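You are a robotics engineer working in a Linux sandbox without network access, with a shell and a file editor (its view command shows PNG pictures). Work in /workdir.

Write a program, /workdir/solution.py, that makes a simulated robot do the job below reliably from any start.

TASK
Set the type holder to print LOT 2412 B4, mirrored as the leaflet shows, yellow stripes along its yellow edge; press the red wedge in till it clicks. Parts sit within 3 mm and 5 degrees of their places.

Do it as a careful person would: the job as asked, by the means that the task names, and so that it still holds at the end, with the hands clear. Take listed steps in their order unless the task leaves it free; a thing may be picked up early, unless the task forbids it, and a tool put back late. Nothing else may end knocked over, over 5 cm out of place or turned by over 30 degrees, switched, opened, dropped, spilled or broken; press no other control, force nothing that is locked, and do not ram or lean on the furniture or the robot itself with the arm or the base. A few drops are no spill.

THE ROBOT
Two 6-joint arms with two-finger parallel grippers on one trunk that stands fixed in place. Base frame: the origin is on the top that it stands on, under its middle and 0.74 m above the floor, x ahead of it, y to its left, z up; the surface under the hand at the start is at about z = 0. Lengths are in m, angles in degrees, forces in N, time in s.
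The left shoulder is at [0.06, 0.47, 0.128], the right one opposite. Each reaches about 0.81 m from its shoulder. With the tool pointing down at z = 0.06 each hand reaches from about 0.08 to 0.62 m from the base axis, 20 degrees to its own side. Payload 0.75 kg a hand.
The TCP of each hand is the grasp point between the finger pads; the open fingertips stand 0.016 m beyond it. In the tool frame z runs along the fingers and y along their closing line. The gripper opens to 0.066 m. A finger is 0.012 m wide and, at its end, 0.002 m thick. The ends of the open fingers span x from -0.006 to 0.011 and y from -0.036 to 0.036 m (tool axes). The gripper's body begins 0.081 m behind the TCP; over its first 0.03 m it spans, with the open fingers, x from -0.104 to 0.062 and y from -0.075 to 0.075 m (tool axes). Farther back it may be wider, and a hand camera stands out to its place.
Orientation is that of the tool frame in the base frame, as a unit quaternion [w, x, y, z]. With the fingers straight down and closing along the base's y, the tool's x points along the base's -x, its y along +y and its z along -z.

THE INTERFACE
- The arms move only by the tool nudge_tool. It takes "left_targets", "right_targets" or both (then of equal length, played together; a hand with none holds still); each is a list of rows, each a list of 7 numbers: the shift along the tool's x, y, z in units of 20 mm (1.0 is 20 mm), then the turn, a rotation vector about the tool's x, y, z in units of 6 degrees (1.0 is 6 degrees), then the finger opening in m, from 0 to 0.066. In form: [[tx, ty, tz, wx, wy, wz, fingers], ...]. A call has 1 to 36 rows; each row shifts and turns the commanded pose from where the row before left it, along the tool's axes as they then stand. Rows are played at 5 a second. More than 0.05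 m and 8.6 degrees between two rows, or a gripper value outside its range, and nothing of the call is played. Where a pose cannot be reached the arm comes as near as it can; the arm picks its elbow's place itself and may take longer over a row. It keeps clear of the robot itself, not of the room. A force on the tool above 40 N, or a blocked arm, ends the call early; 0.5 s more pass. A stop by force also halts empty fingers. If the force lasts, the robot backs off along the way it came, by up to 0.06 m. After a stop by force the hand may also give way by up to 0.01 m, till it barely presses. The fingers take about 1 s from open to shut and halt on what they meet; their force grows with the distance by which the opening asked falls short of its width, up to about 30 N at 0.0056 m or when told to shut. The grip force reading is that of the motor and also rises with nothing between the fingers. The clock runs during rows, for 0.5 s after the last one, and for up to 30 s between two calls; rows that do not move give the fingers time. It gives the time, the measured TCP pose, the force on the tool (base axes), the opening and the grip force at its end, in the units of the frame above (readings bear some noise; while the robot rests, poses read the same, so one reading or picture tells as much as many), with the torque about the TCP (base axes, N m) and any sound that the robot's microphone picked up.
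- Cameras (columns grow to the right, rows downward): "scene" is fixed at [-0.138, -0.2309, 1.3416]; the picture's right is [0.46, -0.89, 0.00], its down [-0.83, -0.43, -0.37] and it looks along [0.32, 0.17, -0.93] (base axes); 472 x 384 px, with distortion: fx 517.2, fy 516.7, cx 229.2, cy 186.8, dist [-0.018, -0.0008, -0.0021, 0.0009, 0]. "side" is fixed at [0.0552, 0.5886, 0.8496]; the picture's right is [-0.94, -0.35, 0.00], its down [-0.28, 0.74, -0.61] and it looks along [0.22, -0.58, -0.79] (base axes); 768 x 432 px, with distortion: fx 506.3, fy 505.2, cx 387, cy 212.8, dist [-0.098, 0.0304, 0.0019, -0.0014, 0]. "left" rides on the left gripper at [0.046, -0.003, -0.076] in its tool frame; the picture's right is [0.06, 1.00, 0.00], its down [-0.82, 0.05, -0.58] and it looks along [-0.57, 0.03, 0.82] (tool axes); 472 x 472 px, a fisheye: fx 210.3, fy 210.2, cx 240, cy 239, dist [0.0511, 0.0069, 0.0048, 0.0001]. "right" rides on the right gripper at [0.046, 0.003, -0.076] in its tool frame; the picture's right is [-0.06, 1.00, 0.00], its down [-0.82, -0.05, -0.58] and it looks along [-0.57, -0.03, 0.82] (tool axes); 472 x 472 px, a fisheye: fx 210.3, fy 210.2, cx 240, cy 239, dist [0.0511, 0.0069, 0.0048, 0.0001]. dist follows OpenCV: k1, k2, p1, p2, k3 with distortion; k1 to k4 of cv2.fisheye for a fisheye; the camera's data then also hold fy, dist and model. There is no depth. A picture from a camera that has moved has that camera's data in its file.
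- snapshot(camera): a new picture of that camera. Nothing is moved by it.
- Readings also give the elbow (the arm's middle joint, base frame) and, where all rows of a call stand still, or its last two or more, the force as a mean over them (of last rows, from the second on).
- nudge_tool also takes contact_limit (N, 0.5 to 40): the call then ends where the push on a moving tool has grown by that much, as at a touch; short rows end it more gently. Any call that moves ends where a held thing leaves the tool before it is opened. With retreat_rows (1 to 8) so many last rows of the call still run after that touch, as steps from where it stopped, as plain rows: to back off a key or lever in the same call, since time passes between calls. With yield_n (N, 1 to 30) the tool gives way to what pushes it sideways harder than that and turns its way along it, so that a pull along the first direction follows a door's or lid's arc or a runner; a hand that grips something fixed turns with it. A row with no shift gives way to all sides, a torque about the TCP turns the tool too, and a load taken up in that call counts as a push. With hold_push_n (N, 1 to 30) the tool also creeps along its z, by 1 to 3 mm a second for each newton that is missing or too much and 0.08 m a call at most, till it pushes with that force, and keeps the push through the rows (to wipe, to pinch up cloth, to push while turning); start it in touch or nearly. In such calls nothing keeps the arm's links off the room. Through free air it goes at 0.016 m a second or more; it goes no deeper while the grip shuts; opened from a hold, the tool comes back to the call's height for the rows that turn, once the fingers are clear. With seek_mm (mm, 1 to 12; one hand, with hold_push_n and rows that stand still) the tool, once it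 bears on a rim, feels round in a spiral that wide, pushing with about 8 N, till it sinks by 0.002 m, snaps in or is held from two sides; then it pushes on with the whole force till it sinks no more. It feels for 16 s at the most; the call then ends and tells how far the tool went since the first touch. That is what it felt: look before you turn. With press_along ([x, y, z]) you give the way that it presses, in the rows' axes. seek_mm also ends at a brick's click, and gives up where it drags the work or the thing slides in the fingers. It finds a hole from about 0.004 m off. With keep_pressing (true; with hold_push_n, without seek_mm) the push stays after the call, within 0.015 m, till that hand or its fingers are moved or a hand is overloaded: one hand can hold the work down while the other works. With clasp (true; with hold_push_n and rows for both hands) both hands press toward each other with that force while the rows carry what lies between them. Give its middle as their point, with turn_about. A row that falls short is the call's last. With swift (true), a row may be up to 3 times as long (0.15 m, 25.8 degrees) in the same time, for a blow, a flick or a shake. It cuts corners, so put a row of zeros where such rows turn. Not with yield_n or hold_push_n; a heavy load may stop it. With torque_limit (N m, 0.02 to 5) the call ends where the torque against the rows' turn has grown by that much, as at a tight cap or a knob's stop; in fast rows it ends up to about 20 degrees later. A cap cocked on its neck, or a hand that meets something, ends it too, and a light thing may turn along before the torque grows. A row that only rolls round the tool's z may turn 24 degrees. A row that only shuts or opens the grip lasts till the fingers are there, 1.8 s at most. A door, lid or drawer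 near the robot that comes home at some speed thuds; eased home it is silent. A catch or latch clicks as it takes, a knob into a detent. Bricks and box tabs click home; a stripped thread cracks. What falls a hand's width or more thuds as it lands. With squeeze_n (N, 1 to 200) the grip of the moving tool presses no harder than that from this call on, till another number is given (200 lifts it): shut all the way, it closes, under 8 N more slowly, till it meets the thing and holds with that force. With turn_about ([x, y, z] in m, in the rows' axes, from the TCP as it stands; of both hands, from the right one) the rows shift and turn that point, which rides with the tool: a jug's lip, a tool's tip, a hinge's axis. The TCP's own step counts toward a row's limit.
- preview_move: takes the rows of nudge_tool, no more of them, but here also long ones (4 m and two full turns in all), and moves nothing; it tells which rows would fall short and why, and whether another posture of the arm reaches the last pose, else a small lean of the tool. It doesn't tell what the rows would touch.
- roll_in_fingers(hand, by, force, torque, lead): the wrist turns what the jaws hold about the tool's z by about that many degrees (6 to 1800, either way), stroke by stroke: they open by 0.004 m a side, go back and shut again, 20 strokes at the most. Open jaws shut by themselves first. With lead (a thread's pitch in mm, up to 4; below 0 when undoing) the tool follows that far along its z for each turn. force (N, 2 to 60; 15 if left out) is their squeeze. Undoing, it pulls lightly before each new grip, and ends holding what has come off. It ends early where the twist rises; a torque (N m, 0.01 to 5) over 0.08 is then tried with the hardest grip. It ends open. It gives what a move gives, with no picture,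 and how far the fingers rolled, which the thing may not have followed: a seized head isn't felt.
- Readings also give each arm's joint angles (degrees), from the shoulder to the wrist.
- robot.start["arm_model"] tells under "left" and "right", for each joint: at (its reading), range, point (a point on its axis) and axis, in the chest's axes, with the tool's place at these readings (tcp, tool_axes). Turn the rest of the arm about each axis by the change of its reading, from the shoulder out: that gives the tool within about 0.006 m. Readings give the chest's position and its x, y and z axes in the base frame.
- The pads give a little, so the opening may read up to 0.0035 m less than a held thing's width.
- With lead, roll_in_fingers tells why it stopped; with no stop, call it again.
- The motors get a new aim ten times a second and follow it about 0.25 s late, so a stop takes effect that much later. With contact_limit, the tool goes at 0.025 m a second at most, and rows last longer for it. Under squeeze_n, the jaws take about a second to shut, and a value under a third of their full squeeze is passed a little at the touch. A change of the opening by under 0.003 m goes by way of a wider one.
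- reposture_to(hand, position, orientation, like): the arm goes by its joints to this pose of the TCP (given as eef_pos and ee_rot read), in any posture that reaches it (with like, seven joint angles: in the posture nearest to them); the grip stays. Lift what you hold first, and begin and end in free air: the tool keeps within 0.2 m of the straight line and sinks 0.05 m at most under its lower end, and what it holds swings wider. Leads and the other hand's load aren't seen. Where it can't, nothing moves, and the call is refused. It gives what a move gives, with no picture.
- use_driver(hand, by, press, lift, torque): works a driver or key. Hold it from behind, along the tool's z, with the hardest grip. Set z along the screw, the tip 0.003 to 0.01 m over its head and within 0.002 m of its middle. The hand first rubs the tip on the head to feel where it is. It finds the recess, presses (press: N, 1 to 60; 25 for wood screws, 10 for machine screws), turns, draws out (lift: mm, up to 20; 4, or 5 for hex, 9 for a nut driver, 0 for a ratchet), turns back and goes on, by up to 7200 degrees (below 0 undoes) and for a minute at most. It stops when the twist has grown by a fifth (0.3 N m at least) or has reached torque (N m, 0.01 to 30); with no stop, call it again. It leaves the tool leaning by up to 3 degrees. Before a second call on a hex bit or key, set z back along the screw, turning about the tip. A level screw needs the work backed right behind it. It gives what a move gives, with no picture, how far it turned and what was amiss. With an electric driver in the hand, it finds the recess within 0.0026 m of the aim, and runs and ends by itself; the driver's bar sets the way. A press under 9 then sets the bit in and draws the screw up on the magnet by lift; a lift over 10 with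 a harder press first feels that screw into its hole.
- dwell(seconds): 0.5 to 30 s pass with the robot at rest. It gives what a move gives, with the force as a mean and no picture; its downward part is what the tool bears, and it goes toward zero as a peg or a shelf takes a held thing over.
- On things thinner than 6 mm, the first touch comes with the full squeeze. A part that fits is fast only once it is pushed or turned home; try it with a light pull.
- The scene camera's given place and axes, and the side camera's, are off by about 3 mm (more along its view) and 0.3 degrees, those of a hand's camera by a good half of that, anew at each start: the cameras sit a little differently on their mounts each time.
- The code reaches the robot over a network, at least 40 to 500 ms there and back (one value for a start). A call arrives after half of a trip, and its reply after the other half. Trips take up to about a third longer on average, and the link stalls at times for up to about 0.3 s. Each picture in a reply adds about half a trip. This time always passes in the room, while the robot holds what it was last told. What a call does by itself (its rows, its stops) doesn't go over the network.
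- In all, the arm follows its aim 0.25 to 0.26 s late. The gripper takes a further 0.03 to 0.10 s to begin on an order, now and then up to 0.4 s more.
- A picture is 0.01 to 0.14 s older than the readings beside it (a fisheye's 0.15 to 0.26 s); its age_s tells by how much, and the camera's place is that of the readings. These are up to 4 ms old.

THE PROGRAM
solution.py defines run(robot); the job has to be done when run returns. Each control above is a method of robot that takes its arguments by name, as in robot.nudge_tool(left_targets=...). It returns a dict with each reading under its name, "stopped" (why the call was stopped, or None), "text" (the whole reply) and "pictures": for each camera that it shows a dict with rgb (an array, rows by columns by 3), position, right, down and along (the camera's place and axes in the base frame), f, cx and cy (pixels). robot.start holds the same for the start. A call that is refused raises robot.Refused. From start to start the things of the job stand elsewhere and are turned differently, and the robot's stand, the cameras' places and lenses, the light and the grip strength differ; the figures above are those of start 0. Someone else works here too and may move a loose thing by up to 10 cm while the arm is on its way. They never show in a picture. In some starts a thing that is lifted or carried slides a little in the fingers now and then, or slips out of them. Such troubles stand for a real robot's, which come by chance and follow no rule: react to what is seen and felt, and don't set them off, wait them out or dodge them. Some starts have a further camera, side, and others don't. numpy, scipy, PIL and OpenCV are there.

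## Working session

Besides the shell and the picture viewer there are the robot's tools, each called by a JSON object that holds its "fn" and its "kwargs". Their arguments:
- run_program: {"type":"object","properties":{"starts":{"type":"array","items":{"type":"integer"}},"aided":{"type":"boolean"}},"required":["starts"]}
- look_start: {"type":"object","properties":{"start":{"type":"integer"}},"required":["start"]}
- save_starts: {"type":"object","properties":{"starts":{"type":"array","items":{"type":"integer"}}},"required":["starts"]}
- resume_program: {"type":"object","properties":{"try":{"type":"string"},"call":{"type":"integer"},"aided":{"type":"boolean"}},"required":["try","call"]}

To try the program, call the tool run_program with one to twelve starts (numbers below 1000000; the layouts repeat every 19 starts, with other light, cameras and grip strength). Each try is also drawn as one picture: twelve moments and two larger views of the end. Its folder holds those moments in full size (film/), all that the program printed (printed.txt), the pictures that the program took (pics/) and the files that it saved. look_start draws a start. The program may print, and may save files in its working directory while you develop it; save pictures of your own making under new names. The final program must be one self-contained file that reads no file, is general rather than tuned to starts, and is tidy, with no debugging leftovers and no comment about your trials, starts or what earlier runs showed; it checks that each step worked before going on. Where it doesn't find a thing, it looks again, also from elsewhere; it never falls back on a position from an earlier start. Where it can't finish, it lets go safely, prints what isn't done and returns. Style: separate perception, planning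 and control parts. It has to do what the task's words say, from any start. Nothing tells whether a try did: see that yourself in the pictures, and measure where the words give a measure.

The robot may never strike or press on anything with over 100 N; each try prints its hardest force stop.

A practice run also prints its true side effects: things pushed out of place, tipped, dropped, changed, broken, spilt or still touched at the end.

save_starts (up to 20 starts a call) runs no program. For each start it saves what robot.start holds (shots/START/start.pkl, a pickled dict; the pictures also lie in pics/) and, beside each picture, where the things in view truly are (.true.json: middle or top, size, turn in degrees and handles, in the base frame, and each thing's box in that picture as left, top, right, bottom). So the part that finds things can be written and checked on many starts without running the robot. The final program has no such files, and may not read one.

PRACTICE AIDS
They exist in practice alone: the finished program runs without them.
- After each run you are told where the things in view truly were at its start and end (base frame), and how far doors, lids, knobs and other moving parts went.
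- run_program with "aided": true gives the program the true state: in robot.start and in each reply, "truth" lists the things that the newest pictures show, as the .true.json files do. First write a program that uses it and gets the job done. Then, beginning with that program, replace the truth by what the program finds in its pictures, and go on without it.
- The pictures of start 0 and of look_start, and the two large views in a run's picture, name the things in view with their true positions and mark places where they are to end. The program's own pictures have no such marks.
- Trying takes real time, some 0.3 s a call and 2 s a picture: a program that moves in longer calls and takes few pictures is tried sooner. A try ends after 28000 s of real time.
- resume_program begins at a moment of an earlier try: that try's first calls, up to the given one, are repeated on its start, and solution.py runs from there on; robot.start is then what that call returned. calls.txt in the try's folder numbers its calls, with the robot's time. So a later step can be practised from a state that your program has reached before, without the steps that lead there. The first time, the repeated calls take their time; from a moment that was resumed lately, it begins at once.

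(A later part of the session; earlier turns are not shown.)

```bash
cd /workdir; cat src/e_find.py src/c_looks.py
```

```text
# ---------------------------------------------------------------- perception: finding things

TABLE = span((-60, -580, -1000), (640, 580, 1000))
SIGHT = 0.33


def blobs(view, screens):
    """Places that are darker, yellower or redder than the ground round them, with the kinds that could lie there."""
    cell = 2.5 * MM
    tints, known, points = view.flatten(np.r_[view.eye[:2], 0.012], 130, cell, screens)
    rays = points - view.eye
    distance = np.linalg.norm(rays, axis=-1)
    known &= (distance < SIGHT) & (-rays[..., 2] > 0.6 * distance) & TABLE.holds(points)
    if known.sum() < 200:
        return []
    light = brightness(tints)
    cues = np.dstack([np.log(light / 25) / 2.5, 0.2 + 0.6 * tints[..., 1:] / light[..., None]])
    cues[~known] = np.median(cues[known], 0)
    ground = cv2.medianBlur(np.clip(cues * 255, 0, 255).astype(np.uint8), 25) / np.float32(255)
    lighter, yellower, redder = np.moveaxis((cues - ground) * np.float32([2.5, 1 / 0.6, 1 / 0.6]) * known[..., None], -1, 0)
    dark = cv2.morphologyEx(np.clip(-lighter, 0, 0.8), cv2.MORPH_CLOSE, np.ones((5, 5)))
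    odd = np.dstack([(dark + np.clip(lighter, 0, 0.4)) / 0.15,
                     (np.clip(yellower, 0, 0.5) + 0.3 * np.clip(lighter, 0, 0.3)) / 0.07, np.clip(redder, 0, 0.8) / 0.15])
    odd = cv2.GaussianBlur(odd, (0, 0), 2.2) - cv2.GaussianBlur(odd, (0, 0), 8) * 0.7
    most = odd.max(-1)
    known &= -rays[..., 2] > 0.7 * distance
    rows, columns = np.nonzero((most == cv2.dilate(most, np.ones((13, 13)))) & (most > 1) & known)
    order = np.argsort(-most[rows, columns])[:30]
    return [(points[row, column], [kind for kind, cue in zip(FORMS, odd[row, column]) if cue > 0.6])
            for row, column in zip(rows[order], columns[order])]


def placing_doubt(view, point, across=6 * MM, height=2.5 * MM):
    """How far a thing that rests near this point may be off its guessed pose."""
    shift, angle = view.doubt
    height = np.linalg.norm([height, shift, angle * np.linalg.norm((point - view.eye)[:2])])
    return np.array([across, across, height, angle + 0.3 * DEG, angle + 0.3 * DEG, 12 * DEG])


def mottle(face):
    """How many times brighter a face's light parts are than its dark ones."""
    dark, light = np.percentile(face[:, 0], [15, 90])
    return light / dark


def identify(view, sighting, screens):
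    """Checks a fitted form's colours and reads its glyph. Sets its merit, which is zero for a false find."""
    form = sighting.form
    faces, ground = face_colours(view, form, sighting.pose)
    if 2 not in faces or len(ground) < 3 or sighting.shown < 0.6 or sighting.support < 0.4:
        return
    light, yellow, red = np.array([np.median(face, 0) for face in faces.values()]).T
    ground = np.percentile(ground, 65, 0)
    even = mottle(faces[2]) < (1.8 if form.rest == "end" else 1.35)
    if form.kind == "wedge":
        genuine = even and (red > np.maximum(yellow, ground[RED] + 0.15)).all()
    elif form.kind == "space":
        golden = (yellow > ground[YELLOW] + 0.12) & (yellow > 1.3 * red)
        glaring = light > 1.1 * ground[0]
        genuine = even and (golden | glaring).all() and (golden.any() or sighting.weakest > 0.6) and sighting.weakest > 0.3
    elif form.directed:
        face = sighting.pose @ frame(None, 2 * form.middle)
        reading = read_face(view, face, screens=screens)
        genuine = reading is not None and reading[0].max() > 0.7 and striped(view, face)
        sighting.reading = reading[0] if genuine else None
    else:
        bluer = yellow[-1] < ground[YELLOW] - 0.05
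        genuine = even and light[-1] < (0.95 if bluer else 0.75) * ground[0] and (bluer or yellow[-1] < 0.12) and sighting.weakest > 0.2
        slant = unit(view.eye - form.box(sighting.pose).pose[:3, 3]) @ sighting.pose[:3, 0]
        if form.rest != "down" and 0 in faces and abs(slant) > 0.45:
            sighting.faced = True
            if (mottle(faces[0]) > 1.45) != (slant > 0):
                sighting.turn_round()
    if genuine:
        sighting.merit = sighting.support + {"upright": 0.08, "side": 0, "end": -0.06, "down": -0.06}[form.rest]
        sighting.merit += 0 if sighting.reading is None else sighting.reading.max() - 0.6


def striped(view, face):
    """Whether a type's face is yellower at its foot than at its head."""
    points = np.array([[(x, y, 0) for x in (-4, 0, 4)] for y in (STRIPE_Y, 3, 9)]) * MM
    tints = view.sample(view.pixels(apply(face, points)))
    yellow = (tints[..., YELLOW] / brightness(tints)).mean(1)
    return yellow[0] > yellow[1:].mean() + 0.04


def confirm(view, form, guess, screens):
    """The piece of this form that the picture shows near a guessed pose, or None."""
    sighting = fit_edges(view, form, guess, placing_doubt(view, guess[:3, 3]), screens=screens)
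    if sighting is not None:
        identify(view, sighting, screens)
    return sighting if sighting is not None and sighting.merit > 0 else None


def track(view, form, pose, screens):
    """A known piece where it is expected, or None. Clear edges will do where glare or the fingers spoil the rest."""
    wide = round(4 * MM * view.focal[0] / np.linalg.norm(pose[:3, 3] - view.eye))
    found = []
    for reach in [3] + [wide] * (wide > 3):
        sighting = fit_edges(view, form, pose, placing_doubt(view, pose[:3, 3]), reach, screens)
        if sighting is not None:
            identify(view, sighting, screens)
            if not sighting.merit and sighting.distance < 0.17 and sighting.support > 0.6 and sighting.weakest > 0.25:
                sighting.merit = sighting.support
            found.append(sighting)
            if sighting.merit > 0.75 and sighting.weakest > 0.4:
                break
    return max((item for item in found if item.merit > 0), key=lambda item: item.merit, default=None)


def examine(view, point, kinds, screens=(), level=1 * MM):
    """The piece of one of these kinds that best explains the picture at a point, or None."""
    foot = view.eye + (point - view.eye) * (view.eye[2] - level - 0.011) / (view.eye[2] - point[2])
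    foot[2] = level
    found = []
    for score, guess in coarse_faces(view, foot, 17 * MM) if "type" in kinds else ():
        found.append(confirm(view, FORMS["type"][0], guess, screens) if score > 0.5 else None)
    if not any(sighting and sighting.reading.max() > 0.85 for sighting in found):
        forms = [form for kind in kinds for form in FORMS[kind]]
        guesses = sorted(zip(coarse_poses(view, forms, foot, 12 * MM, 1.25 * MM, screens), forms), key=lambda item: -item[0][0])
        for rank, ((score, guess), form) in enumerate(guesses):
            if score > 0.3 and (rank < 3 or form.rest == "upright"):
                found += [confirm(view, form, guess @ flat_frame(0, 0, 0, yaw), screens) for yaw in (0, np.pi)[:1 + form.directed]]
    best = max(filter(None, found), key=lambda item: item.merit, default=None)
    return best if best and best.shown > 0.85 and best.merit > 0.6 else None


def find_pieces(view, screens=(), tracked=()):
    """All loose pieces that the picture shows, given some that were found where they were expected."""
    settled = [sighting.form.box(sighting.pose) for sighting in tracked if sighting.merit > 0.95]
    found = [examine(view, point, kinds, screens) for point, kinds in blobs(view, screens)
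             if not any(box.hides(view.eye, point, 5 * MM) for box in settled)]
    kept = []
    for sighting in sorted(filter(None, found + list(tracked)), key=lambda item: -item.merit):
        if all(apart(sighting.pose, other.pose) > 0.016 for other in kept):
            kept.append(sighting)
    return kept


def plainly_shown(view, box, screens):
    """Whether a piece in this box could hardly be overlooked."""
    ray = box.pose[:3, 3] - view.eye
    distance = np.linalg.norm(ray)
    return distance < 0.29 and -ray[2] > 0.75 * distance and view.shows(box.corners(), None, screens).all()


def find_load(view, form, seen, mount, screens):
    """The piece between the fingers, which may have slid or swung from where it was last seen; or None."""
    axes, downward = np.abs((mount @ seen)[:3, :3].T), (view.pose @ seen)[2, :3] ** 2
    doubt = np.r_[(axes @ [0.3, 1, 0.25] + 2.5 * downward) * MM, axes @ [0.3, 0.7, 0.5] * DEG]
    return fit_edges(view, form, view.pose @ seen, doubt, 6, screens)


def check_slot(view, label, pose, screens):
    """Whether the named piece stands upright near this pose in the holder (None if hidden), and its shift along the row."""
    form = upright_form(label)
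    face = pose @ frame(None, 2 * form.middle)
    top = apply(face, np.array(list(itertools.product((-0.2, 0, 0.2), (-0.3, 0, 0.3), [0]))) * form.size)
    ray = view.eye - face[:3, 3]
    if ray[2] < 0.65 * np.linalg.norm(ray) or not view.shows(top, None, screens).all():
        return None, 0
    if form.kind == "type":
        reading = read_face(view, face, (3.5, 1))
        if reading is None:
            return None, 0
        glyph = GLYPHS.index(label)
        score, shift = reading[0][glyph], reading[1][glyph]
        right = score > max(0.7, reading[0].max() - 0.03) and striped(view, face @ frame(None, shift))
        return right, shift[0] * right
    tints = view.sample(view.pixels(top))
    yellow, red = np.median(tints[:, 1:] / brightness(tints)[:, None], 0)
    return (red > 0.5 if form.kind == "wedge" else yellow > 0.12 or np.median(brightness(tints)) > 230), 0


def holder_boxes(pose):
    return [span((-103, -26.5, 0), (103, 26.5, 22)).placed(pose), span((-10, 26, 0), (10, 102, 22)).placed(pose)]


def row_boxes(pose, row):
    """The boxes of the pieces in a holder; `row` holds their labels and their places along it."""
    return [upright_form(label).box(pose @ frame(None, (x, 0, FLOOR))) for label, x in row]


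def find_stray(view, pose, row):
    """Where to grip the loose thing farthest from the row in a holder, and how far it reaches across; None if there is none.

    Beyond the row the holder looks the same all along, so a sharp change along it is the edge of a thing.
    """
    end = row[-1][1] - upright_form(row[-1][0]).size[0] / 2 if row else 91 * MM
    grid = np.stack(np.meshgrid(np.arange(-88, 89) * MM, np.arange(-23, 24) * MM, [RIM]), -1)[:, :, 0]
    eye = apply(inverse(pose), view.eye)
    floor = eye + (grid - eye) * (eye[2] - FLOOR) / (eye[2] - RIM)
    shown = view.shows(apply(pose, floor), None, [Box(box.pose, box.half + 2 * MM) for box in row_boxes(pose, row)])
    shown &= (np.abs(floor[..., 0]) < 89 * MM) & (grid[..., 0] < end - 5 * MM) & (unit(eye - grid)[..., 2] > 0.7)
    shown = cv2.erode(np.uint8(shown), np.ones((3, 5)), borderValue=0) > 0
    if not shown.any():
        return None
    tints = view.sample(view.pixels(apply(pose, grid)))
    change = np.linalg.norm(np.roll(tints, 1, 1) - np.roll(tints, -2, 1), axis=-1) / np.median(brightness(tints)[shown])
    x, y, _ = grid[shown & (change > 0.25)].T
    if (np.abs(y) < 13 * MM).sum() < 25:
        return None
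    low = np.percentile(x, 2)
    own = x < low + 36 * MM
    return min(low + np.clip((x[own].max() - low) / 2, 8 * MM, 13 * MM), end - 8 * MM), np.percentile(np.abs(y[own]), 98)


def coarse_holder(view, screens):
    """The pose at which a bluish block with a yellow stripe and a dark handle best matches the picture."""
    cell = 4 * MM
    tints, known, points = view.flatten(np.r_[view.eye[:2], 0.022], 150, cell / 2, screens)
    known &= TABLE.holds(points)
    if known.sum() < 1000:
        return None
    light = brightness(tints)
    yellow = tints[..., YELLOW] / light
    cues = [np.clip((np.median(yellow[known]) - yellow) / 0.12, -0.5, 1), np.clip(np.log(np.median(light[known]) / light), 0, 0.6),
            np.clip(cv2.morphologyEx(yellow, cv2.MORPH_TOPHAT, np.ones((5, 5))) / 0.2, 0, 1)]
    cues = [cv2.blur(np.float32(cue * known), (2, 2))[::2, ::2] for cue in cues]
    grid = np.dstack(np.meshgrid(*[np.arange(-31, 32) * cell / MM] * 2))
    parts = (100, -19, 26), (116, -40, 40), (8, 45, 100), (26, 45, 100), (88, -25, -17.5), (88, -34, -8)
    best = -np.inf, None
    for yaw in np.arange(72) * 5 * DEG:
        x, y = np.moveaxis(grid @ turn(Z * yaw)[:2, :2], -1, 0)
        masks = [np.float32((np.abs(x) < half) & (y > near) & (y < far)) for half, near, far in parts]
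        score = sum(cv2.filter2D(cue, -1, inner / inner.sum() - (outer - inner) / (outer - inner).sum(), borderType=cv2.BORDER_CONSTANT)
                    for cue, inner, outer in zip(cues, masks[::2], masks[1::2]))
        if score.max() > best[0]:
            row, column = np.unravel_index(score.argmax(), score.shape)
            best = score.max(), flat_frame(*points[2 * row, 2 * column, :2], 0, yaw)
    return best[1] if best[0] > 0.55 else None


def lengthwise(view, pose, row):
    """How far the holder is from a pose along its length, by its ends, its handle and the glyphs set in it."""
    ends, shifts, score = HOLDER_ENDS, np.arange(-60, 61) * MM, []
    for shift in shifts:
        there = pose @ frame(None, X * shift)
        index, tint = ends.edges_from(apply(inverse(there), view.eye))
        points = apply(there, ends.points[index] + 1e-4 * np.stack([0 * ends.out[index], ends.along[index], ends.out[index]]))
        pixels, along, out = view.pixels(points)
        normals = unit(along - pixels)[:, ::-1] * (1, -1)
        normals *= np.sign((normals * (out - pixels)).sum(1))[:, None]
        miss, strength = edge_offsets(view, pixels, normals, tint, 2)
        shown = view.shows(points[0], pixels, row_boxes(there, row[:1] + row[-1:]))
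        score.append((shown * np.where(tint == YELLOW, 2, 1) * (strength * np.exp(-0.5 * (miss / 1.3) ** 2) - 0.25)).sum())
    steps = np.arange(-160, 161)
    points = apply(pose, np.stack(np.meshgrid(steps, 11.7 - np.arange(20), [35.5]), -1)[:, :, 0] * MM)
    light = -view.sample(view.pixels(points))[..., DARK]
    shown = np.convolve(view.shows(points).mean(0), np.ones(14) / 14, "valid") > 0.8
    for label, x in row:
        if label in GLYPHS:
            face = cv2.GaussianBlur(np.float32(FACES[..., GLYPHS.index(label)]), (0, 0), 0.8)
            match = cv2.matchTemplate(light, face, cv2.TM_CCOEFF_NORMED)[0]
            score += 10 * np.interp((shifts + x) / MM, steps[:-13] + 6.5, np.maximum(match - 0.6, 0) * shown, 0, 0)
    return shifts[np.argmax(score - np.minimum(np.abs(shifts) / (5 * MM), 1.5 + np.abs(shifts) / 0.04))]


def fit_holder(view, guess, off, row):
    """The holder as fitted from a guess that is `off` (m) at the most sideways, or None."""
    doubt = placing_doubt(view, guess[:3, 3], off, 0.3 * MM)
    doubt[5] = off / 0.1
    first = np.clip((off + view.doubt[0]) * view.focal[0] / np.linalg.norm(view.eye - guess[:3, 3] - 2 * HOLDER.middle), 3, 12)
    sides = fit_edges(view, HOLDER_SIDES, guess, doubt, first, row_boxes(guess, row))
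    if sides is None or sides.support < 0.3:
        return None
    guess = sides.pose @ frame(None, X * lengthwise(view, sides.pose, row))
    sighting = fit_edges(view, HOLDER, guess, doubt, min(first, 4), row_boxes(guess, row))
    return sighting if sighting and sighting.support > 0.4 and sighting.marked in (True, None) and sighting.weakest > 0.15 else None


def find_holder(view, expected, row):
    """The holder where it is expected, or else wherever the picture shows it; or None."""
    for off in () if expected is None else (2.5 * MM, 7 * MM):
        sighting = fit_holder(view, expected, off, row)
        if sighting is not None:
            return sighting
    guess = coarse_holder(view, ())
    sighting = None if guess is None else fit_holder(view, guess, 7 * MM, row)
    return sighting if sighting and sighting.marked and sighting.support > 0.45 and sighting.shown > 0.5 else None


def leaflet_boxes(pose):
    """The leaning board, and the stand behind it."""
    return [span((-210, 0, -4), (210, 303, 0)).placed(pose @ LEAFLET_FACE), span((-200, 90, 0), (200, 195, 150)).placed(pose)]


def find_leaflet(views, around, back, steps):
    """Score and pose (middle of its foot) of the leaflet, searched for up to `back` before and behind a pose."""
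    def ink(light, known):
        mean = cv2.GaussianBlur(light * known, (0, 0), 3) / (cv2.GaussianBlur(known, (0, 0), 3) + 1e-3)
        return np.tanh((mean - light) / (0.25 * mean + 1e-3)) * known

    cell = 7.5 * MM
    pattern = cv2.resize(1 - 0.18 * LEAFLET_PRINT, None, fx=2, fy=2)
    pattern = ink(pattern, np.ones_like(pattern))
    aside = int(2.5 * back / cell)
    grid = np.stack(np.meshgrid(np.arange(-27.5 - aside, 28 + aside), np.arange(39.5, 0, -1), [0.0]), -1)[:, :, 0] * cell
    best = 0, None
    for y, yaw in itertools.product(np.linspace(-back, back, steps[0]), np.linspace(-2, 2, steps[1]) * back):
        pose = around @ flat_frame(0, y, 0, yaw)
        points = apply(pose @ LEAFLET_FACE, grid)
        strip = 0
        for view in views:
            pixels = view.pixels(points)
            strip = strip + ink(brightness(view.sample(pixels)), np.float32(view.shows(points, pixels)))
        score = cv2.matchTemplate(strip, pattern, cv2.TM_CCORR_NORMED)[0]
        if score.max() > best[0]:
            best = score.max(), pose @ frame(None, X * (score.argmax() - aside) * cell)
    return best


def find_trays(views, screens):
    """Boxes round the large patches that are more orange than the table."""
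    cell, middle = 3 * MM, np.array([0.29, 0, 0.008])
    total, count = 0, 1e-6
    for view in views:
        tints, known, points = view.flatten(middle, 190, cell, screens)
        distance = np.linalg.norm(points - view.eye, axis=-1)
        known &= TABLE.holds(points) & (distance < 0.5)
        if known.any():
            orange = tints[..., 1:].sum(-1) / brightness(tints)
            weight = known / distance ** 3
            total, count = total + weight * (orange - np.percentile(orange[known], 35)), count + weight
    orange = np.float32(total / count)
    mask = np.uint8(orange > max(0.05, 0.45 * np.percentile(orange[count > 1], 96)))
    mask = cv2.morphologyEx(cv2.morphologyEx(mask, cv2.MORPH_CLOSE, np.ones((3, 3))), cv2.MORPH_OPEN, np.ones((7, 7)))
    trays = []
    for contour in cv2.findContours(mask, cv2.RETR_EXTERNAL, cv2.CHAIN_APPROX_SIMPLE)[0]:
        centre, size, angle = cv2.minAreaRect(contour)
        if min(size) * cell > 0.08:
            pose = flat_frame(*middle[:2] + (np.array(centre) - 190) * cell, 0.005, angle * DEG)
            trays.append(Box(pose, np.r_[(np.array(size) + 1) * cell / 2, 0.005]))
    return trays


# ---------------------------------------------------------------- perception: what the things look like

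DARK, YELLOW, RED, LIGHT, ANY, UNSEEN = range(6)
TINTS = np.array([[-0.3, -0.5, -0.2], [0.5, 0.5, -1.0], [1.0, -1.0, 0.0]], np.float32)

GLYPHS = "LOTB1243578"
LETTERING = ("""
.+#+.......... .....+##++.... .++++++++++++. +####+++++.... .....+##+..... ....++##++.... ..............
+###+......... ...########... +############+ ###########+.. ...+#####..... ...########... .......####+..
+###+......... ..##########.. +############+ ############+. ..#######..... ..##########.. ......#####+..
+###+......... .+####++####+. .++++####+++.. ####....+###+. .+#######..... .+####++####+. .....+#####+..
+###+......... .###+....+###. .....+###..... ####.....####. .###+####..... .####....####. .....######+..
+###+......... +###......###+ .....####..... ####.....###+. .+...####..... .++++....####. ....#######+..
####+......... +###......+### .....+###..... ####....+###+. .....####..... ........+###+. ...+###.###+..
####+......... ###+......+### .....+###..... ###########+.. .....####..... ........####+. ...###..###+..
####+......... ###+.......### .....+###..... ###########+.. .....####..... .......####+.. ..+##+..###+..
####+......... ###+.......### .....+###..... ############+. .....####..... ......#####... .+###...###+..
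####+......... ###+......+### .....+###..... ####.....+###. .....####..... ....+#####.... .###....###+..
####+......... +##+......+##+ .....+###..... ####......###+ .....####..... ...+####+..... +###...+###+..
####+......... +###......###+ .....+###..... ####......#### .....####..... ..+####+...... +############+
#####......... .###+....+###. .....+###..... ####......###+ .....####..... ..####+....... +############+
+#####+++++#+. .+####++####+. .....+###..... ####+++++####+ ....+####..... .+####+++++++. .++++++#####+.
+############# ..#########+.. .....+###..... ############+. .###########+. .############. ........###...
+############# ...+######+... .....+###..... ###########+.. .############. .############. ........###...
.++++++++++++. .....+#++..... ......+++..... ++++++++++.... .+##########+. .+########+++. ........+#+...
""", """
.....++++..... ..+++++++++... .+##########+. ....++##++....
...########... .+##########.. .############. ..+########+..
..##########.. .+#########+.. .############. ..##########..
.+####++####+. .+###+........ ....+++++###+. .+###+..+###+.
.+###...+###+. .####......... ........+###.. .+###....###+.
.........###+. .####......... ........###+.. .+###....###+.
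........####.. .########+.... .......####... ..###+..+###..
......+####+.. .##########... ......+###+... ..+########+..
.....######... .###########.. ......####.... ...########...
.....######+.. .+###+.+####+. .....+###+.... ..##########..
......++####.. .........####. .....####..... .+###...+####.
.........####. .........####. ....+###+..... .###+....+###.
..++.....####. .........####. ....+###...... .###+....+###.
.####....####. .###+...+####. ....####...... .####....####.
.#####++####+. .#####++####+. ....####...... .#####++#####.
..##########.. .+#########+.. ...+####...... ..##########..
...########+.. ..+#######+... ...+###+...... ...########...
....++##++.... ....+++++..... ....+++....... .....++++.....
""")
FACES = np.concatenate([
    np.array([[[".+#".index(c) / 2 for c in word[::-1]] for word in line.split()] for line in block.strip().split("\n")])
    for block in LETTERING], axis=1).transpose(0, 2, 1)
FACE_CELL = 1.5 * MM
FACE_YAWS = np.arange(36) * 10 * DEG


def turned_faces():
    """For each yaw, on a square of cells: each glyph's lightness, then the stripe's yellowness; and the face's cells."""
    stripe = np.pad(np.ones((4, 14, 1)), ((22, 0), (0, 0), (0, 0)))
    layers = np.dstack([np.pad(FACES, ((2, 6), (0, 0), (0, 0))) + 0.8 * stripe, stripe])
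    layers = np.dstack([cv2.GaussianBlur(layers, (0, 0), 1.3), np.ones((26, 14))]).astype(np.float32)
    x, y = np.meshgrid(*[np.arange(-10, 11) * FACE_CELL / MM] * 2)
    patterns, covers = [], []
    for cos, sin in zip(np.cos(FACE_YAWS), np.sin(FACE_YAWS)):
        cells = cv2.remap(layers, np.float32(6.5 + cos * x + sin * y), np.float32(12.7 + sin * x - cos * y), cv2.INTER_NEAREST)
        cells = cells.reshape(x.size, -1).T
        cells, cover = cells[:-1], cells[-1]
        cells = (cells - cells.sum(1, keepdims=True) / cover.sum()) * cover
        patterns.append(unit(cells))
        covers.append(cover)
    return np.array(patterns), np.array(covers)


FACE_PATTERNS, FACE_COVERS = turned_faces()


class Form:
    """A box in one way of resting, with sample points on its edges. Its frame lies in the middle of its foot."""

    def __init__(self, kind, rest, size, outline, crease=UNSEEN, pitch=5 * MM, grazed=0.04):
        self.kind, self.rest, self.size, self.pitch, self.grazed = kind, rest, np.array(size) * MM, pitch, grazed
        self.middle, self.directed, self.rows = Z * self.size[2] / 2, False, []
        halves = np.diag(self.size / 2)
        self.add_face(2 * self.middle, halves[0], halves[1], Z, outline, crease)
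        for axis, sign in itertools.product((0, 1), (-1, 1)):
            self.add_face(self.middle + sign * halves[axis], halves[1 - axis], halves[2], sign * unit(halves[axis]), outline, UNSEEN)

    def add_face(self, middle, first, second, normal, outline, crease, marking=False):
        for out, along in (first, second), (-first, second), (second, first), (-second, first):
            length = 2 * np.linalg.norm(along)
            count = max(2, round(length / self.pitch))
            for share in ((np.arange(count) + 0.5) / count * 2 - 1) * max(0.3, 1 - 2 * MM / length):
                beyond = normal if marking else unit(out)
                self.rows.append((middle + out + share * along, unit(along), unit(out), normal, beyond, outline, crease, marking))
        self.tabulate()

    def tabulate(self):
        self.points, self.along, self.out, self.normal, self.beyond, self.outline, self.crease, self.marking = map(np.array, zip(*self.rows))

    def handled(self, height, sections):
        """Adds a dark round handle along y, from the radius at each of some places."""
        for (y, radius), angle, side in itertools.product(sections, np.arange(-8, 9) * 20 * DEG, (-10 * DEG, 10 * DEG)):
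            out, own, other = (turn(Y * (angle + more)) @ Z for more in (0, side, -side))
            self.rows.append(((Y * y + Z * height + out * radius) * MM, Y, out, own, other, DARK, UNSEEN, False))
        self.tabulate()
        return self

    def marked(self, y, size, tint):
        """Adds a rectangle on the top. A marking off the middle tells the form's two ends apart."""
        self.add_face(2 * self.middle + Y * y * MM, X * size[0] / 2 * MM, Y * size[1] / 2 * MM, Z, tint, tint, True)
        self.directed |= y != 0
        return self

    def only_along(self, axis):
        """The form with none but the edges that run along an axis."""
        form = copy.copy(self)
        form.rows = [row for row in self.rows if abs(row[1] @ axis) > 0.5]
        form.tabulate()
        return form

    def edges_from(self, eye):
        """The samples that show from this point, and the tint by which each stands out. A grazed face mirrors the ground."""
        sight = unit(eye - self.points)
        own, other = (sight * self.normal).sum(1), (sight * self.beyond).sum(1)
        tint = np.where(other < 0.04, self.outline, self.crease)
        index = np.nonzero((own > self.grazed) & (tint != UNSEEN))[0]
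        return index, tint[index]

    def box(self, pose):
        return Box(pose @ frame(None, self.middle), self.size / 2)


def resting_sizes(size):
    """A piece standing, on its side and on its end. In the last two its top faces along the form's x."""
    across, along, up = size
    return [("upright", size), ("side", (up, along, across)), ("end", (up, across, along))]


TYPE_SIZE = (15.6, 27.6, 20.4)
FORMS = {
    "type": [Form("type", "upright", TYPE_SIZE, DARK)]
    + [Form("type", rest, size, DARK, ANY, grazed=0.45) for rest, size in resting_sizes(TYPE_SIZE)[1:] + [("down", TYPE_SIZE)]],
    "space": [Form("space", rest, size, ANY, ANY) for rest, size in resting_sizes((9.4, 27.2, 17.8))],
    "wedge": [Form("wedge", rest, size, RED) for rest, size in resting_sizes((15.4, 27.4, 24.4))],
}
STRIPE_Y = -11.1
FORMS["type"][0].marked(STRIPE_Y, (14.5, 4.1), YELLOW)
HOLDER = Form("holder", "upright", (205.4, 52.4, 21.8), ANY, ANY, 9 * MM).marked(-21.4, (182, 5.1), YELLOW).marked(0, (182.6, 29.6), DARK)
HOLDER.handled(10.4, [(33, 3.6), (40, 3.6), (56, 7.5), (65, 7.7), (74, 7.9), (83, 8.15), (92, 8.4)])
HOLDER_SIDES, HOLDER_ENDS = HOLDER.only_along(X), HOLDER.only_along(Y)
FLOOR, RIM = 14 * MM, 22 * MM


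def upright_form(label):
    return FORMS.get(label, FORMS["type"])[0]


LEAFLET_FACE = frame(turn(X * 60 * DEG))
LEAFLET_PRINT = np.float32([[".-+#".index(c) for c in line] for line in """
.---------+--..--.-------...
.----..-----..---.----.-....
........--...------.......-.
.....-.....-.........--.....
..-..+...----++...------....
.-++++--.----++-..----+++-..
..+++++#--------..-----+++..
....------...--...-...-----.
-...------.......--.....---.
.....+..........-.........-.
.---+#-....------....-++.--.
.--+++++-..--++++--..++++++-
.----++++..-++++++-..++++++-
.....-----...---------------
-.......+-....+.....-.--....
........----..+.......--....
....--..--##+#++--....--....
....+++++-++#####+-++++++++.
....-++++-..---+++.+#++++++.
----------------------------
""".split()])
```

```bash
cd /workdir; cat src/d_sight.py src/f_map.py src/i_arm.py
```

```text
# ---------------------------------------------------------------- perception: one picture

def contrasts(change):
    """A change of the three tints, as the five ways in which an edge can stand out."""
    return np.concatenate([change, -change[..., :1], np.linalg.norm(change, axis=-1, keepdims=True)], -1)


def brightness(tints):
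    return np.maximum(25 - tints[..., DARK], 10)


class View:
    """A picture, and the pose from which it is believed to have been taken."""

    def __init__(self, picture, pose, doubt=(3 * MM, 0.3 * DEG)):
        self.tints = cv2.GaussianBlur(picture["rgb"].astype(np.float32), (0, 0), 0.6) @ TINTS.T
        self.focal, self.middle = np.array([picture["f"], picture["fy"]]), np.array([picture["cx"], picture["cy"]])
        self.lens, self.fisheye = picture["dist"], picture["model"] == "fisheye"
        self.pose, self.doubt, self.screens, self.fingers, self.load = pose, doubt, [], None, None

    @property
    def eye(self):
        return self.pose[:3, 3]

    def pixels(self, points):
        x, y, z = np.moveaxis(apply(inverse(self.pose), points), -1, 0)
        if self.fisheye:
            off = np.maximum(np.hypot(x, y), 1e-9)
            angle = np.arctan2(off, z)
            scale = angle / off * np.polyval(np.r_[self.lens[::-1], 1], angle * angle)
            return np.stack([x * scale, y * scale], -1) * self.focal + self.middle
        k1, k2, p1, p2, k3 = self.lens
        x, y = np.clip(np.stack([x, y]) / np.maximum(z, 1e-3), -1.2, 1.2)
        square = x * x + y * y
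        scale = np.polyval([k3, k2, k1, 1], square) + 2 * (p1 * y + p2 * x)
        return np.stack([x * scale + p2 * square, y * scale + p1 * square], -1) * self.focal + self.middle

    def frames(self, points, pixels=None):
        """Whether the points lie in the picture, clear of the hand and of what it holds."""
        pixels = self.pixels(points) if pixels is None else pixels
        shown = ((pixels > 4) & (pixels < np.array(self.tints.shape[1::-1]) - 5)).all(-1)
        if self.fingers is not None:
            shown &= np.linalg.norm(pixels - self.middle, axis=-1) < 1.17 * self.focal[0]
            shown &= ~behind_fingers(unit(apply(inverse(self.pose), points)), self.fingers)
        if self.load is not None:
            shown &= ~self.load.placed(self.pose).hides(self.eye, points, 1.5 * MM)
        return shown

    def shows(self, points, pixels=None, screens=()):
        """Whether the points lie in the picture with nothing known in front of them."""
        shown = self.frames(points, pixels)
        for box in self.screens + list(screens):
            shown &= ~box.hides(self.eye, points, 1.2 * MM)
        return shown

    def sample(self, pixels):
        flat = pixels.reshape(-1, pixels.shape[-2], 2).astype(np.float32)
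        tints = cv2.remap(self.tints, flat, None, cv2.INTER_CUBIC, borderMode=cv2.BORDER_REPLICATE)
        return tints.reshape(pixels.shape[:-1] + (3,))

    def flatten(self, middle, count, cell, screens=()):
        """The picture on a level grid round a point: tints, where they are known, and the grid's points."""
        steps = np.arange(-count, count + 1) * cell
        points = middle + np.stack(np.meshgrid(steps, steps, [0.0]), -1)[:, :, 0]
        pixels = self.pixels(points)
        return self.sample(pixels), self.shows(points, pixels, screens), points


def finger_outline(mount, width):
    """Planes through the camera, in its axes, that bound what each finger hides."""
    corners = np.array([(-1, 0, 15), (-24.8, 6.3, -53), (8.5, 0, 15.5), (12.5, 17, -17), (20, 20, -35), (20, 60, -35), (0, 20, -40)])
    planes = []
    for side in (-1, 1):
        rays = apply(inverse(mount), (corners * MM + Y * width / 2) * (1, side, 1))
        normals = unit(np.cross(rays[[0, 2, 2, 4]], rays[[1, 3, 0, 5]]))
        planes.append(normals * np.sign(normals @ rays[6])[:, None])
    return np.vstack(planes + [-mount[2, :3] - 0.25 * mount[0, :3]])


def behind_fingers(rays, planes):
    within = np.moveaxis(rays @ planes.T > -0.8 * DEG, -1, 0)
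    return np.any([inner & (outer & tip | knuckle) for inner, outer, tip, knuckle in (within[:4], within[4:8])], 0) | within[8]


@dataclass(eq=False)
class Sighting:
    """A form fitted to a picture. `seen` and `weight` tell what the picture alone says of its pose to the camera.

    `marked` tells whether the yellow marking was found, and is None where it is out of sight.
    """
    form: Form
    pose: np.ndarray
    seen: np.ndarray
    weight: np.ndarray
    support: float
    weakest: float
    marked: bool
    shown: float
    distance: float
    reading: np.ndarray = None
    merit: float = 0.0
    faced: bool = False

    def turn_round(self):
        """Swaps the two ends of a form that looks the same either way."""
        half = frame(turn(Z * np.pi))
        self.pose, self.seen = self.pose @ half, self.seen @ half
        self.weight = step_map(half) @ self.weight @ step_map(half).T


def coarse_poses(view, forms, middle, reach, cell, screens=(), yaw_step=10 * DEG):
    """For each form, the score and pose at which its edges best match the picture round a point on its level."""
    level = middle[2] + forms[0].size[2]
    margin = int((max(np.linalg.norm(form.size) for form in forms) * 0.55 + 0.016) / cell)
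    leeway = int(reach / cell)
    tints, known, _ = view.flatten(np.r_[middle[:2], level], margin + leeway, cell, screens)
    scale = cv2.GaussianBlur(brightness(tints), (0, 0), 3)[..., None] * 8
    dx, dy = cv2.Sobel(tints, -1, 1, 0) / scale, cv2.Sobel(tints, -1, 0, 1) / scale
    ways = np.arange(16) * np.pi / 8
    inward = np.stack([contrasts(-np.float32(np.cos(way)) * dx - np.float32(np.sin(way)) * dy) for way in ways])
    inward = np.maximum(inward - 0.5 * np.abs(np.roll(inward, 4, 0)), 0)
    maps = np.where(known[..., None], inward / (inward + 0.06), np.float32(0.2)).transpose(0, 3, 1, 2)
    windows = np.lib.stride_tricks.sliding_window_view(np.ascontiguousarray(maps), (2 * leeway + 1,) * 2, (2, 3))
    results = []
    for form in forms:
        best = -1, None
        for yaw in np.arange(0, np.pi * (1 + form.directed) - 1e-6, yaw_step):
            pose = flat_frame(*middle, yaw)
            index, tint = form.edges_from(apply(inverse(pose), view.eye))
            ends = apply(pose, form.points[index] + 1e-4 * np.stack([0 * form.out[index], form.along[index], form.out[index]]))
            flat = (view.eye + (ends - view.eye) * (level - view.eye[2]) / (ends[..., 2:] - view.eye[2]))[..., :2]
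            normal = (flat[1] - flat[0])[:, ::-1] * (1, -1)
            normal *= np.sign((normal * (flat[2] - flat[0])).sum(1))[:, None]
            way = np.round(heading(normal.T) / ways[1]).astype(int) % 16
            column, row = np.clip(np.round((flat[0] - middle[:2]) / cell).astype(int) + margin, 0, 2 * margin).T
            share = np.where(tint == YELLOW, 1.5, 1.0).astype(np.float32)
            score = np.tensordot(share / share.sum(), windows[way, tint, row, column], 1)
            if score.max() > best[0]:
                row, column = np.unravel_index(score.argmax(), score.shape)
                best = score.max(), moved(pose, np.array([column - leeway, row - leeway, 0]) * cell)
        results.append(best)
    return results


def coarse_faces(view, middle, reach):
    """Scores and poses of the two upright types, turned differently, whose faces best match the picture round a point."""
    leeway = int(reach / FACE_CELL)
    tints = view.flatten(middle + Z * TYPE_SIZE[2] * MM, 10 + leeway, FACE_CELL)[0]
    strokes = cv2.morphologyEx(tints[..., :2] * np.float32([-1, 1]), cv2.MORPH_TOPHAT, cv2.getStructuringElement(cv2.MORPH_ELLIPSE, (9, 9)))
    windows = np.lib.stride_tricks.sliding_window_view(strokes, (21, 21), (0, 1)).reshape(-1, 2, 21 * 21).swapaxes(0, 1).copy()
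    count = FACE_COVERS.sum(1)
    scatter = np.sqrt(np.maximum(windows ** 2 @ FACE_COVERS.T - (windows @ FACE_COVERS.T) ** 2 / count, 0) + 16 * count)
    glyph = (windows[0] @ FACE_PATTERNS[:, :-1].reshape(-1, 21 * 21).T).reshape(-1, len(FACE_YAWS), len(GLYPHS)).max(2)
    match = (glyph / scatter[0] + windows[1] @ FACE_PATTERNS[:, -1].T / scatter[1]) / 2
    for _ in range(2):
        row, column, yaw = np.unravel_index(match.argmax(), (2 * leeway + 1, 2 * leeway + 1, len(FACE_YAWS)))
        yield match.max(), flat_frame(*middle + np.array([column - leeway, row - leeway, 0]) * FACE_CELL, FACE_YAWS[yaw])
        match[:, np.abs(wrap(FACE_YAWS - FACE_YAWS[yaw])) < 45 * DEG] = 0


def fit_edges(view, form, guess, doubt, widest=3, screens=()):
    """Fits a form's edges to the picture, from a guess off by about `doubt` (a step) or `widest` pixels. May give None.

    Two more unknowns take up how far blur and glare shift the outline and the markings outward.
    """
    prior = np.diag(1 / np.r_[doubt, 0.5, 0.5] ** 2)
    pose, swell = guess, np.zeros(2)
    for reach in np.round(2 * np.r_[np.geomspace(widest, 1.5, 4 + (widest > 4)), 1.5]) / 2:
        index, tint = form.edges_from(apply(inverse(pose), view.eye))
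        points = apply(pose, form.points[index])
        pixels = view.pixels(points + 1e-5 * np.vstack([np.zeros(3), pose[:3, :3].T])[:, None])
        shown = view.shows(points, pixels[0], screens)
        if shown.sum() < 8:
            return None
        index, tint, pixels = index[shown], tint[shown], pixels[:, shown]
        slope = (pixels[1:] - pixels[0]).transpose(1, 2, 0) / 1e-5
        normal = unit(np.einsum("nij,nj->ni", slope, form.along[index]))[:, ::-1] * (1, -1)
        slope = np.einsum("ni,nij->nj", normal, slope)
        sign = np.sign((slope * form.out[index]).sum(1))[:, None]
        normal, slope = normal * sign, slope * sign
        group = np.stack([~form.marking[index], tint == YELLOW], 1)
        miss, strength = edge_offsets(view, pixels[0] + (group @ swell)[:, None] * normal, normal, tint, reach)
        on_ground = apply(pose, form.points[index])[:, 2] < pose[2, 3] + MM
        weight = np.where(on_ground, 0.25, 1) * strength / (1 + (miss / (0.3 * reach)) ** 2) / 0.4 ** 2
        rows = np.hstack([slope, np.cross(form.points[index], slope), group])
        matrix, pull = rows.T @ (rows * weight[:, None]), rows.T @ (weight * miss)
        step = np.linalg.solve(matrix + prior, pull - prior @ np.r_[difference(guess, pose), swell])
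        last, pose, swell = pose, stepped(pose, step[:6]), swell + step[6:]
    pull[6:] -= prior[6:, 6:] @ (swell - step[6:])
    drop = matrix[:6, 6:] @ np.linalg.inv(matrix[6:, 6:] + prior[6:, 6:])
    weight = matrix[:6, :6] - drop @ matrix[6:, :6] + np.linalg.inv(spread(100, 30))
    seen = inverse(view.pose) @ stepped(last, np.linalg.solve(weight, pull[:6] - drop @ pull[6:]))
    hits = strength * np.exp(-0.5 * (miss / 0.8) ** 2)
    quarter = np.round(heading(normal.T) / (np.pi / 2)) % 4
    weakest = min(hits[quarter == k].mean() for k in set(quarter) if (quarter == k).sum() > max(1, len(hits) / 14))
    marked = hits[tint == YELLOW].mean() > 0.45 if (tint == YELLOW).sum() > 5 else None
    return Sighting(form, pose, seen, weight, hits.mean(), weakest, marked, shown.mean(), np.linalg.norm(pose[:3, 3] - view.eye))


def edge_offsets(view, pixels, normals, tint, reach):
    """How far out from each pixel the nearest clear edge lies, and how clear it is (0 to 1)."""
    steps = np.arange(-reach - 1, reach + 1.01, 0.5)
    tints = view.sample(pixels[:, None] + steps[:, None] * normals[:, None])
    each = np.arange(len(pixels))
    fall = contrasts(tints[:, :-2] - tints[:, 2:])[each, :, tint]
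    peak = (fall[:, 1:-1] >= fall[:, :-2]) & (fall[:, 1:-1] > fall[:, 2:])
    best = np.argmax(peak * fall[:, 1:-1] * np.exp(-0.5 * (steps[2:-2] / reach) ** 2), 1)
    before, top, after = (fall[each, best + k] for k in range(3))
    offset = steps[best + 2] + 0.25 * np.clip((before - after) / np.minimum(before - 2 * top + after, -1e-6), -1, 1)
    strength = peak[each, best] * np.maximum(top - 2, 0) / brightness(tints).mean(1)
    return offset, strength / (strength + 0.03)


def read_face(view, face, leeway=(1, 1), screens=()):
    """How well each glyph matches a type's face (frame in its middle), with the best match's shift. None if it is hidden."""
    face = face @ frame(None, 1.1 * MM * Z)
    corners = apply(face, np.array([(0, 0, 0), (1, 0, 0), (0, 1, 0)]) * MM)
    shifts = np.array(list(itertools.product(*(np.arange(-most, most + 0.01, 0.5) for most in leeway), [0.0])))
    grid = np.stack(np.meshgrid(np.arange(14) - 6.5, 11.7 - np.arange(20), [0.0]), -1).reshape(-1, 3)
    shown = view.shows(apply(face, grid * MM), None, screens)
    if shown.mean() < 0.8:
        return None
    pixels = view.pixels(corners)
    blur = 1 / np.linalg.norm(pixels[1:] - pixels[0], axis=1)
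    faces = cv2.GaussianBlur(np.pad(FACES, ((4, 4), (3, 3), (0, 0))), (0, 0), blur[0], None, blur[1])[3:-3, 3:-3]
    light = -view.sample(view.pixels(apply(face, (grid[shown] + shifts[:, None]) * MM)))[..., DARK]
    faces = faces.reshape(-1, len(GLYPHS))[shown].T
    match = unit(light - light.mean(1, keepdims=True)) @ unit(faces - faces.mean(1, keepdims=True)).T
    return match.max(0), shifts[match.argmax(0)] * MM


def colours(view, points):
    """Brightness, yellowness and redness at those of the points that show."""
    tints = view.sample(view.pixels(points))[view.shows(points)]
    return np.c_[brightness(tints), tints[:, 1:] / brightness(tints)[:, None]]


def face_colours(view, form, pose):
    """The colours on each face that shows, by the axis of its normal, and on the ground round the form."""
    eye, grid = apply(inverse(pose), view.eye), np.array(list(itertools.product((-1, -0.5, 0, 0.5, 1), repeat=3)))
    faces = {}
    for axis, normal in enumerate(np.diag(np.sign(eye))):
        points = (0.6 * grid[grid[:, axis] == 0] + normal) * form.size / 2 + form.middle
        if unit(eye - points.mean(0)) @ normal > 0.25:
            faces[axis] = colours(view, apply(pose, points))
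    ring = grid[(grid[:, 2] == 0) & (np.abs(grid).max(1) == 1)] * (form.size / 2 + 9 * MM)
    ring = ring[~form.box(IDENTITY).hides(eye, ring, 2 * MM)]
    return {axis: face for axis, face in faces.items() if len(face) > 8}, colours(view, apply(pose, ring))


# ---------------------------------------------------------------- perception: map and calibration

LEVEL = [0, 1, 2, 5]


@dataclass(eq=False)
class Thing:
    """Something that rests level. `pose` is the mean of all pictures, `latest` what the newest one says."""
    form: Form
    pose: np.ndarray
    anchor: np.ndarray
    doubt: np.ndarray
    latest: np.ndarray
    reading: np.ndarray = None
    faced: bool = False
    clarity: float = 0.0
    view: View = None
    misses: int = 0

    @classmethod
    def at(cls, sighting, level, leeway):
        """A thing as first sighted, whose foot is within about `leeway` of a level."""
        pose = flat_frame(*sighting.pose[:2, 3], level, heading(sighting.pose[:3, 0]))
        return cls(sighting.form, pose, pose, np.array([0.1, 0.1, leeway, 1]), pose)

    def note(self, sighting, view):
        """Counts a sighting in. Near pictures weigh far more in the reading of the glyph."""
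        self.view, self.misses, self.clarity = view, 0, max(self.clarity, sighting.merit / sighting.distance)
        self.faced |= sighting.faced
        if sighting.reading is not None:
            weighted = sighting.reading * (0.2 / sighting.distance) ** 4
            self.reading = weighted if self.reading is None else self.reading + weighted

    @property
    def label(self):
        if self.form.kind != "type":
            return self.form.kind
        return None if self.reading is None else GLYPHS[self.reading.argmax()]

    @property
    def box(self):
        return self.form.box(self.latest)


@dataclass(eq=False)
class Look:
    """A hand camera's picture in the calibration. `slip` is what the arm's model leaves unexplained."""
    model: Kinematics
    joints: np.ndarray
    slip: np.ndarray = field(default_factory=lambda: np.zeros(6))
    ties: list = field(default_factory=list)

    def camera(self):
        return stepped(self.model.camera(self.joints)[0], self.slip)


class Calibration:
    """Finds the arms' errors and the things' places that best agree with all pictures."""

    SLIP = spread(0.4, 0.12)

    def __init__(self, models):
        self.looks = []
        self.index = {model: np.arange(18) + 18 * k for k, model in enumerate(models)}
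        self.models = models
        self.covariance = np.diag(np.tile(Kinematics.ERROR_SPREAD, len(models)) ** 2)

    def doubt(self, look):
        """Deviation of the camera's height and of its tilt, as the model tells them."""
        camera, slope = look.model.camera(look.joints)
        slope, index = np.kron(np.eye(2), camera[:3, :3]) @ slope, self.index[look.model]
        variance = np.diag(slope @ self.covariance[np.ix_(index, index)] @ slope.T + self.SLIP)
        return np.sqrt(variance[2]), np.sqrt(variance[3:5].mean())

    @staticmethod
    def noise(sighting):
        floor = spread(0.15, 0.1) if sighting.form is HOLDER else spread(0.2 + 1.5 * sighting.distance, 1)
        return np.linalg.inv(sighting.weight) + floor

    def agrees(self, look, thing, sighting):
        """Whether a sighting can be of this thing, unmoved."""
        camera, slope = look.model.camera(look.joints)
        relative = inverse(camera) @ thing.pose
        miss, lever = difference(sighting.seen, relative), -step_map(relative)
        rows, index, scatter = lever @ slope, self.index[look.model], lever @ self.SLIP @ lever.T + self.noise(sighting)
        if thing in self.index:
            rows, index = np.hstack([rows, np.eye(6)[:, LEVEL]]), np.r_[index, self.index[thing]]
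        else:
            scatter[LEVEL, LEVEL] += thing.doubt ** 2
        scatter += rows @ self.covariance[np.ix_(index, index)] @ rows.T
        scatter += spread(0.6, 0.5) if thing.form is HOLDER else spread(1.2, 2.5)
        return miss @ np.linalg.solve(scatter, miss) < 25

    def tie(self, look, thing, sighting):
        if not look.ties:
            self.looks = self.looks[:30] + self.looks[30:][-60:] + [look]
        look.ties.append([thing, sighting.seen, np.linalg.inv(self.noise(sighting)), True])

    def solve(self, rounds):
        things = list(dict.fromkeys(tie[0] for look in self.looks for tie in look.ties))
        self.index, size = {model: self.index[model] for model in self.models}, 18 * len(self.models)
        for items, count in (things, 4), (self.looks, 6):
            self.index.update({item: size + count * k + np.arange(count) for k, item in enumerate(items)})
            size += count * len(items)
        for _ in range(rounds):
            matrix, pull = self.equations(things, size)
            step = -np.linalg.solve(matrix, pull)
            for model in self.models:
                model.errors = model.errors + step[self.index[model]]
            for look in self.looks:
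                look.slip = look.slip + step[self.index[look]]
            for thing in things:
                thing.pose = stepped(thing.pose, np.eye(6)[:, LEVEL] @ step[self.index[thing]])
        self.covariance = np.linalg.inv(matrix)

    def equations(self, things, size):
        """Normal equations. A tie counts less the worse it fits, but in full the first time."""
        matrix, pull = np.zeros((size, size)), np.zeros(size)
        priors = [(model, model.errors, Kinematics.ERROR_SPREAD ** 2) for model in self.models]
        priors += [(look, look.slip, np.diag(self.SLIP)) for look in self.looks]
        priors += [(thing, difference(thing.anchor, thing.pose)[LEVEL], thing.doubt ** 2) for thing in things]
        for item, miss, variance in priors:
            matrix[self.index[item], self.index[item]] = 1 / variance
            pull[self.index[item]] = miss / variance
        for look in self.looks:
            camera, slope = look.model.camera(look.joints)
            back, slope = inverse(stepped(camera, look.slip)), np.hstack([slope, np.eye(6)])
            for tie in look.ties:
                thing, seen, weight, fresh = tie
                relative = back @ thing.pose
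                miss = difference(seen, relative)
                weight, tie[3] = weight if fresh else weight / (1 + miss @ weight @ miss / 12), False
                rows = np.hstack([-step_map(relative) @ slope, np.eye(6)[:, LEVEL]])
                index = np.concatenate([self.index[look.model], self.index[look], self.index[thing]])
                matrix[index[:, None], index] += rows.T @ weight @ rows
                pull[index] += rows.T @ weight @ miss
        return matrix, pull


def levelled(sighting, camera, near):
    """The pose at the height of `near` and without tilt that best agrees with a sighting."""
    free = [0, 1, 5]
    miss = difference(camera @ sighting.seen, near)
    matrix = sighting.weight[np.ix_(free, free)] + np.diag(1 / np.array([0.7 * MM, 0.7 * MM, 1 * DEG]) ** 2)
    x, y, yaw = -np.linalg.solve(matrix, (sighting.weight @ miss)[free])
    return near @ flat_frame(x, y, 0, yaw)


# ---------------------------------------------------------------- control: one arm

class Arm:
    """Drives one arm in joint space and makes up for the way its soft joints trail their command."""

    LAG = np.array([0.13, 1.0, 0.4, 0.11, 0.2, 0.14]) * DEG
    STIFFNESS = np.array([150.0, 265.0, 250.0, 100.0, 100.0, 30.0])

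    def __init__(self, robot, hand, sounds):
        self.robot, self.hand, self.sounds = robot, hand, sounds
        self.model = Kinematics(robot.start, hand)
        self.bias, self.way, self.opening = np.zeros(6), np.zeros(6), 0.066
        self.read(robot.start)
        self.command = self.joints.copy()

    def read(self, reply):
        w, x, y, z = reply[self.hand + "_ee_rot"]
        pose = frame(Rotation.from_quat([x, y, z, w]).as_matrix(), reply[self.hand + "_eef_pos"])
        coarse = np.radians(reply[self.hand + "_joint angles"])[[0, 1, 3, 4, 5, 6]]
        fine = self.model.nominal_joints(pose, coarse)
        self.joints = coarse if fine is None else fine
        self.width = reply[self.hand + "_width"]
        self.force = np.array(reply[self.hand + "_ft_force"])
        self.sounds += re.findall("snap|pop", str(reply.get("heard")))
        self.stopped = reply.get("stopped") or "out of reach" * ("out of reach" in reply.get("text", ""))

    @property
    def pose(self):
        return self.model.pose(self.joints)

    def rows(self, commands):
        """The argument that takes the command through these joint angles."""
        poses = [self.model.nominal(joints) for joints in [self.command] + commands]
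        steps = [difference(a, b) for a, b in zip(poses, poses[1:])]
        return {self.hand + "_targets": [(step[:3] / 0.02).tolist() + (step[3:] / (6 * DEG)).tolist() + [self.opening] for step in steps]}

    def play(self, commands):
        """Sends commanded joint angles. Returns whether all of them were played."""
        for first in range(0, len(commands), 36):
            part = commands[first:first + 36]
            self.read(self.robot.nudge_tool(**self.rows(part)))
            self.command = part[-1]
            if self.stopped:
                self.command, self.way = self.joints + self.bias, np.zeros(6)
                return False
        return True

    def permits(self, stops):
        """Whether the robot, which keeps its own distance from itself, would reach the last two of these joint angles."""
        commands = [self.command]
        for stop in np.array(stops) + self.bias:
            count = min(int(np.abs(stop - commands[-1]).max() / (14 * DEG)) + 1, 36 // len(stops))
            commands += list(np.linspace(commands[-1], stop, count + 1)[1:])
        try:
            text = self.robot.preview_move(**self.rows(commands[1:]))["text"]
        except self.robot.Refused:
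            return True
        short = re.search(r"fall short: row ([\d, ]+)", text)
        return short is None or max(map(int, re.findall(r"\d+", short.group(1)))) < len(commands) - 1 - count

    def between(self, start, end, stride):
        """Commands on the joint-space line from start to end, at most `stride` apart."""
        count = 1
        while True:
            commands = [start + (end - start) * (i / count) for i in range(count + 1)]
            poses = [self.model.nominal(joints) for joints in commands]
            steps = np.array([difference(a, b) for a, b in zip(poses, poses[1:])])
            excess = max(np.linalg.norm(steps[:, :3], axis=1).max() / stride,
                         np.linalg.norm(steps[:, 3:], axis=1).max() / (8.3 * DEG))
            if excess <= 1:
                return commands[1:]
            count = max(count + 1, int(count * excess))

    def settle(self):
        """Puts half of the standing offset down to the command having drifted from its reckoning."""
        self.command, self.bias = self.command - self.bias / 2, self.bias / 2

    def follow(self, route, free=True):
        """Moves through (joints, stride) legs. In free air, the end shows the standing offset of each joint."""
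        commands, command, joints = [], self.command, self.joints
        for goal, stride in route:
            way = np.where(np.abs(goal - joints) > 0.06 * DEG, np.sign(goal - joints), 0)
            taken_up = command + np.abs(way) * (way - self.way) * self.LAG
            end = np.where(way != 0, goal + self.bias + way * self.LAG, command)
            if np.abs(taken_up - command).max() > 0.1 * DEG:
                commands += self.between(command, taken_up, 0.045)
            commands += self.between(taken_up, end, stride)
            command, joints, self.way = end, goal, np.where(way != 0, way, self.way)
        if not self.play(commands + [command]):
            return False
        if free:
            self.bias = np.where(way != 0, command - self.joints - way * self.LAG, self.bias)
        return True

    def bear(self, force):
        """Changes the force that the tool puts on what it touches, without steering it aside."""
        change = self.model.jacobian(self.joints)[:3].T @ force / self.STIFFNESS
        end = self.command + change
        return self.play(self.between(self.command, end, 0.004) + [end])

    def set_fingers(self, opening):
        self.opening = float(opening)
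        return self.play([self.command])
```

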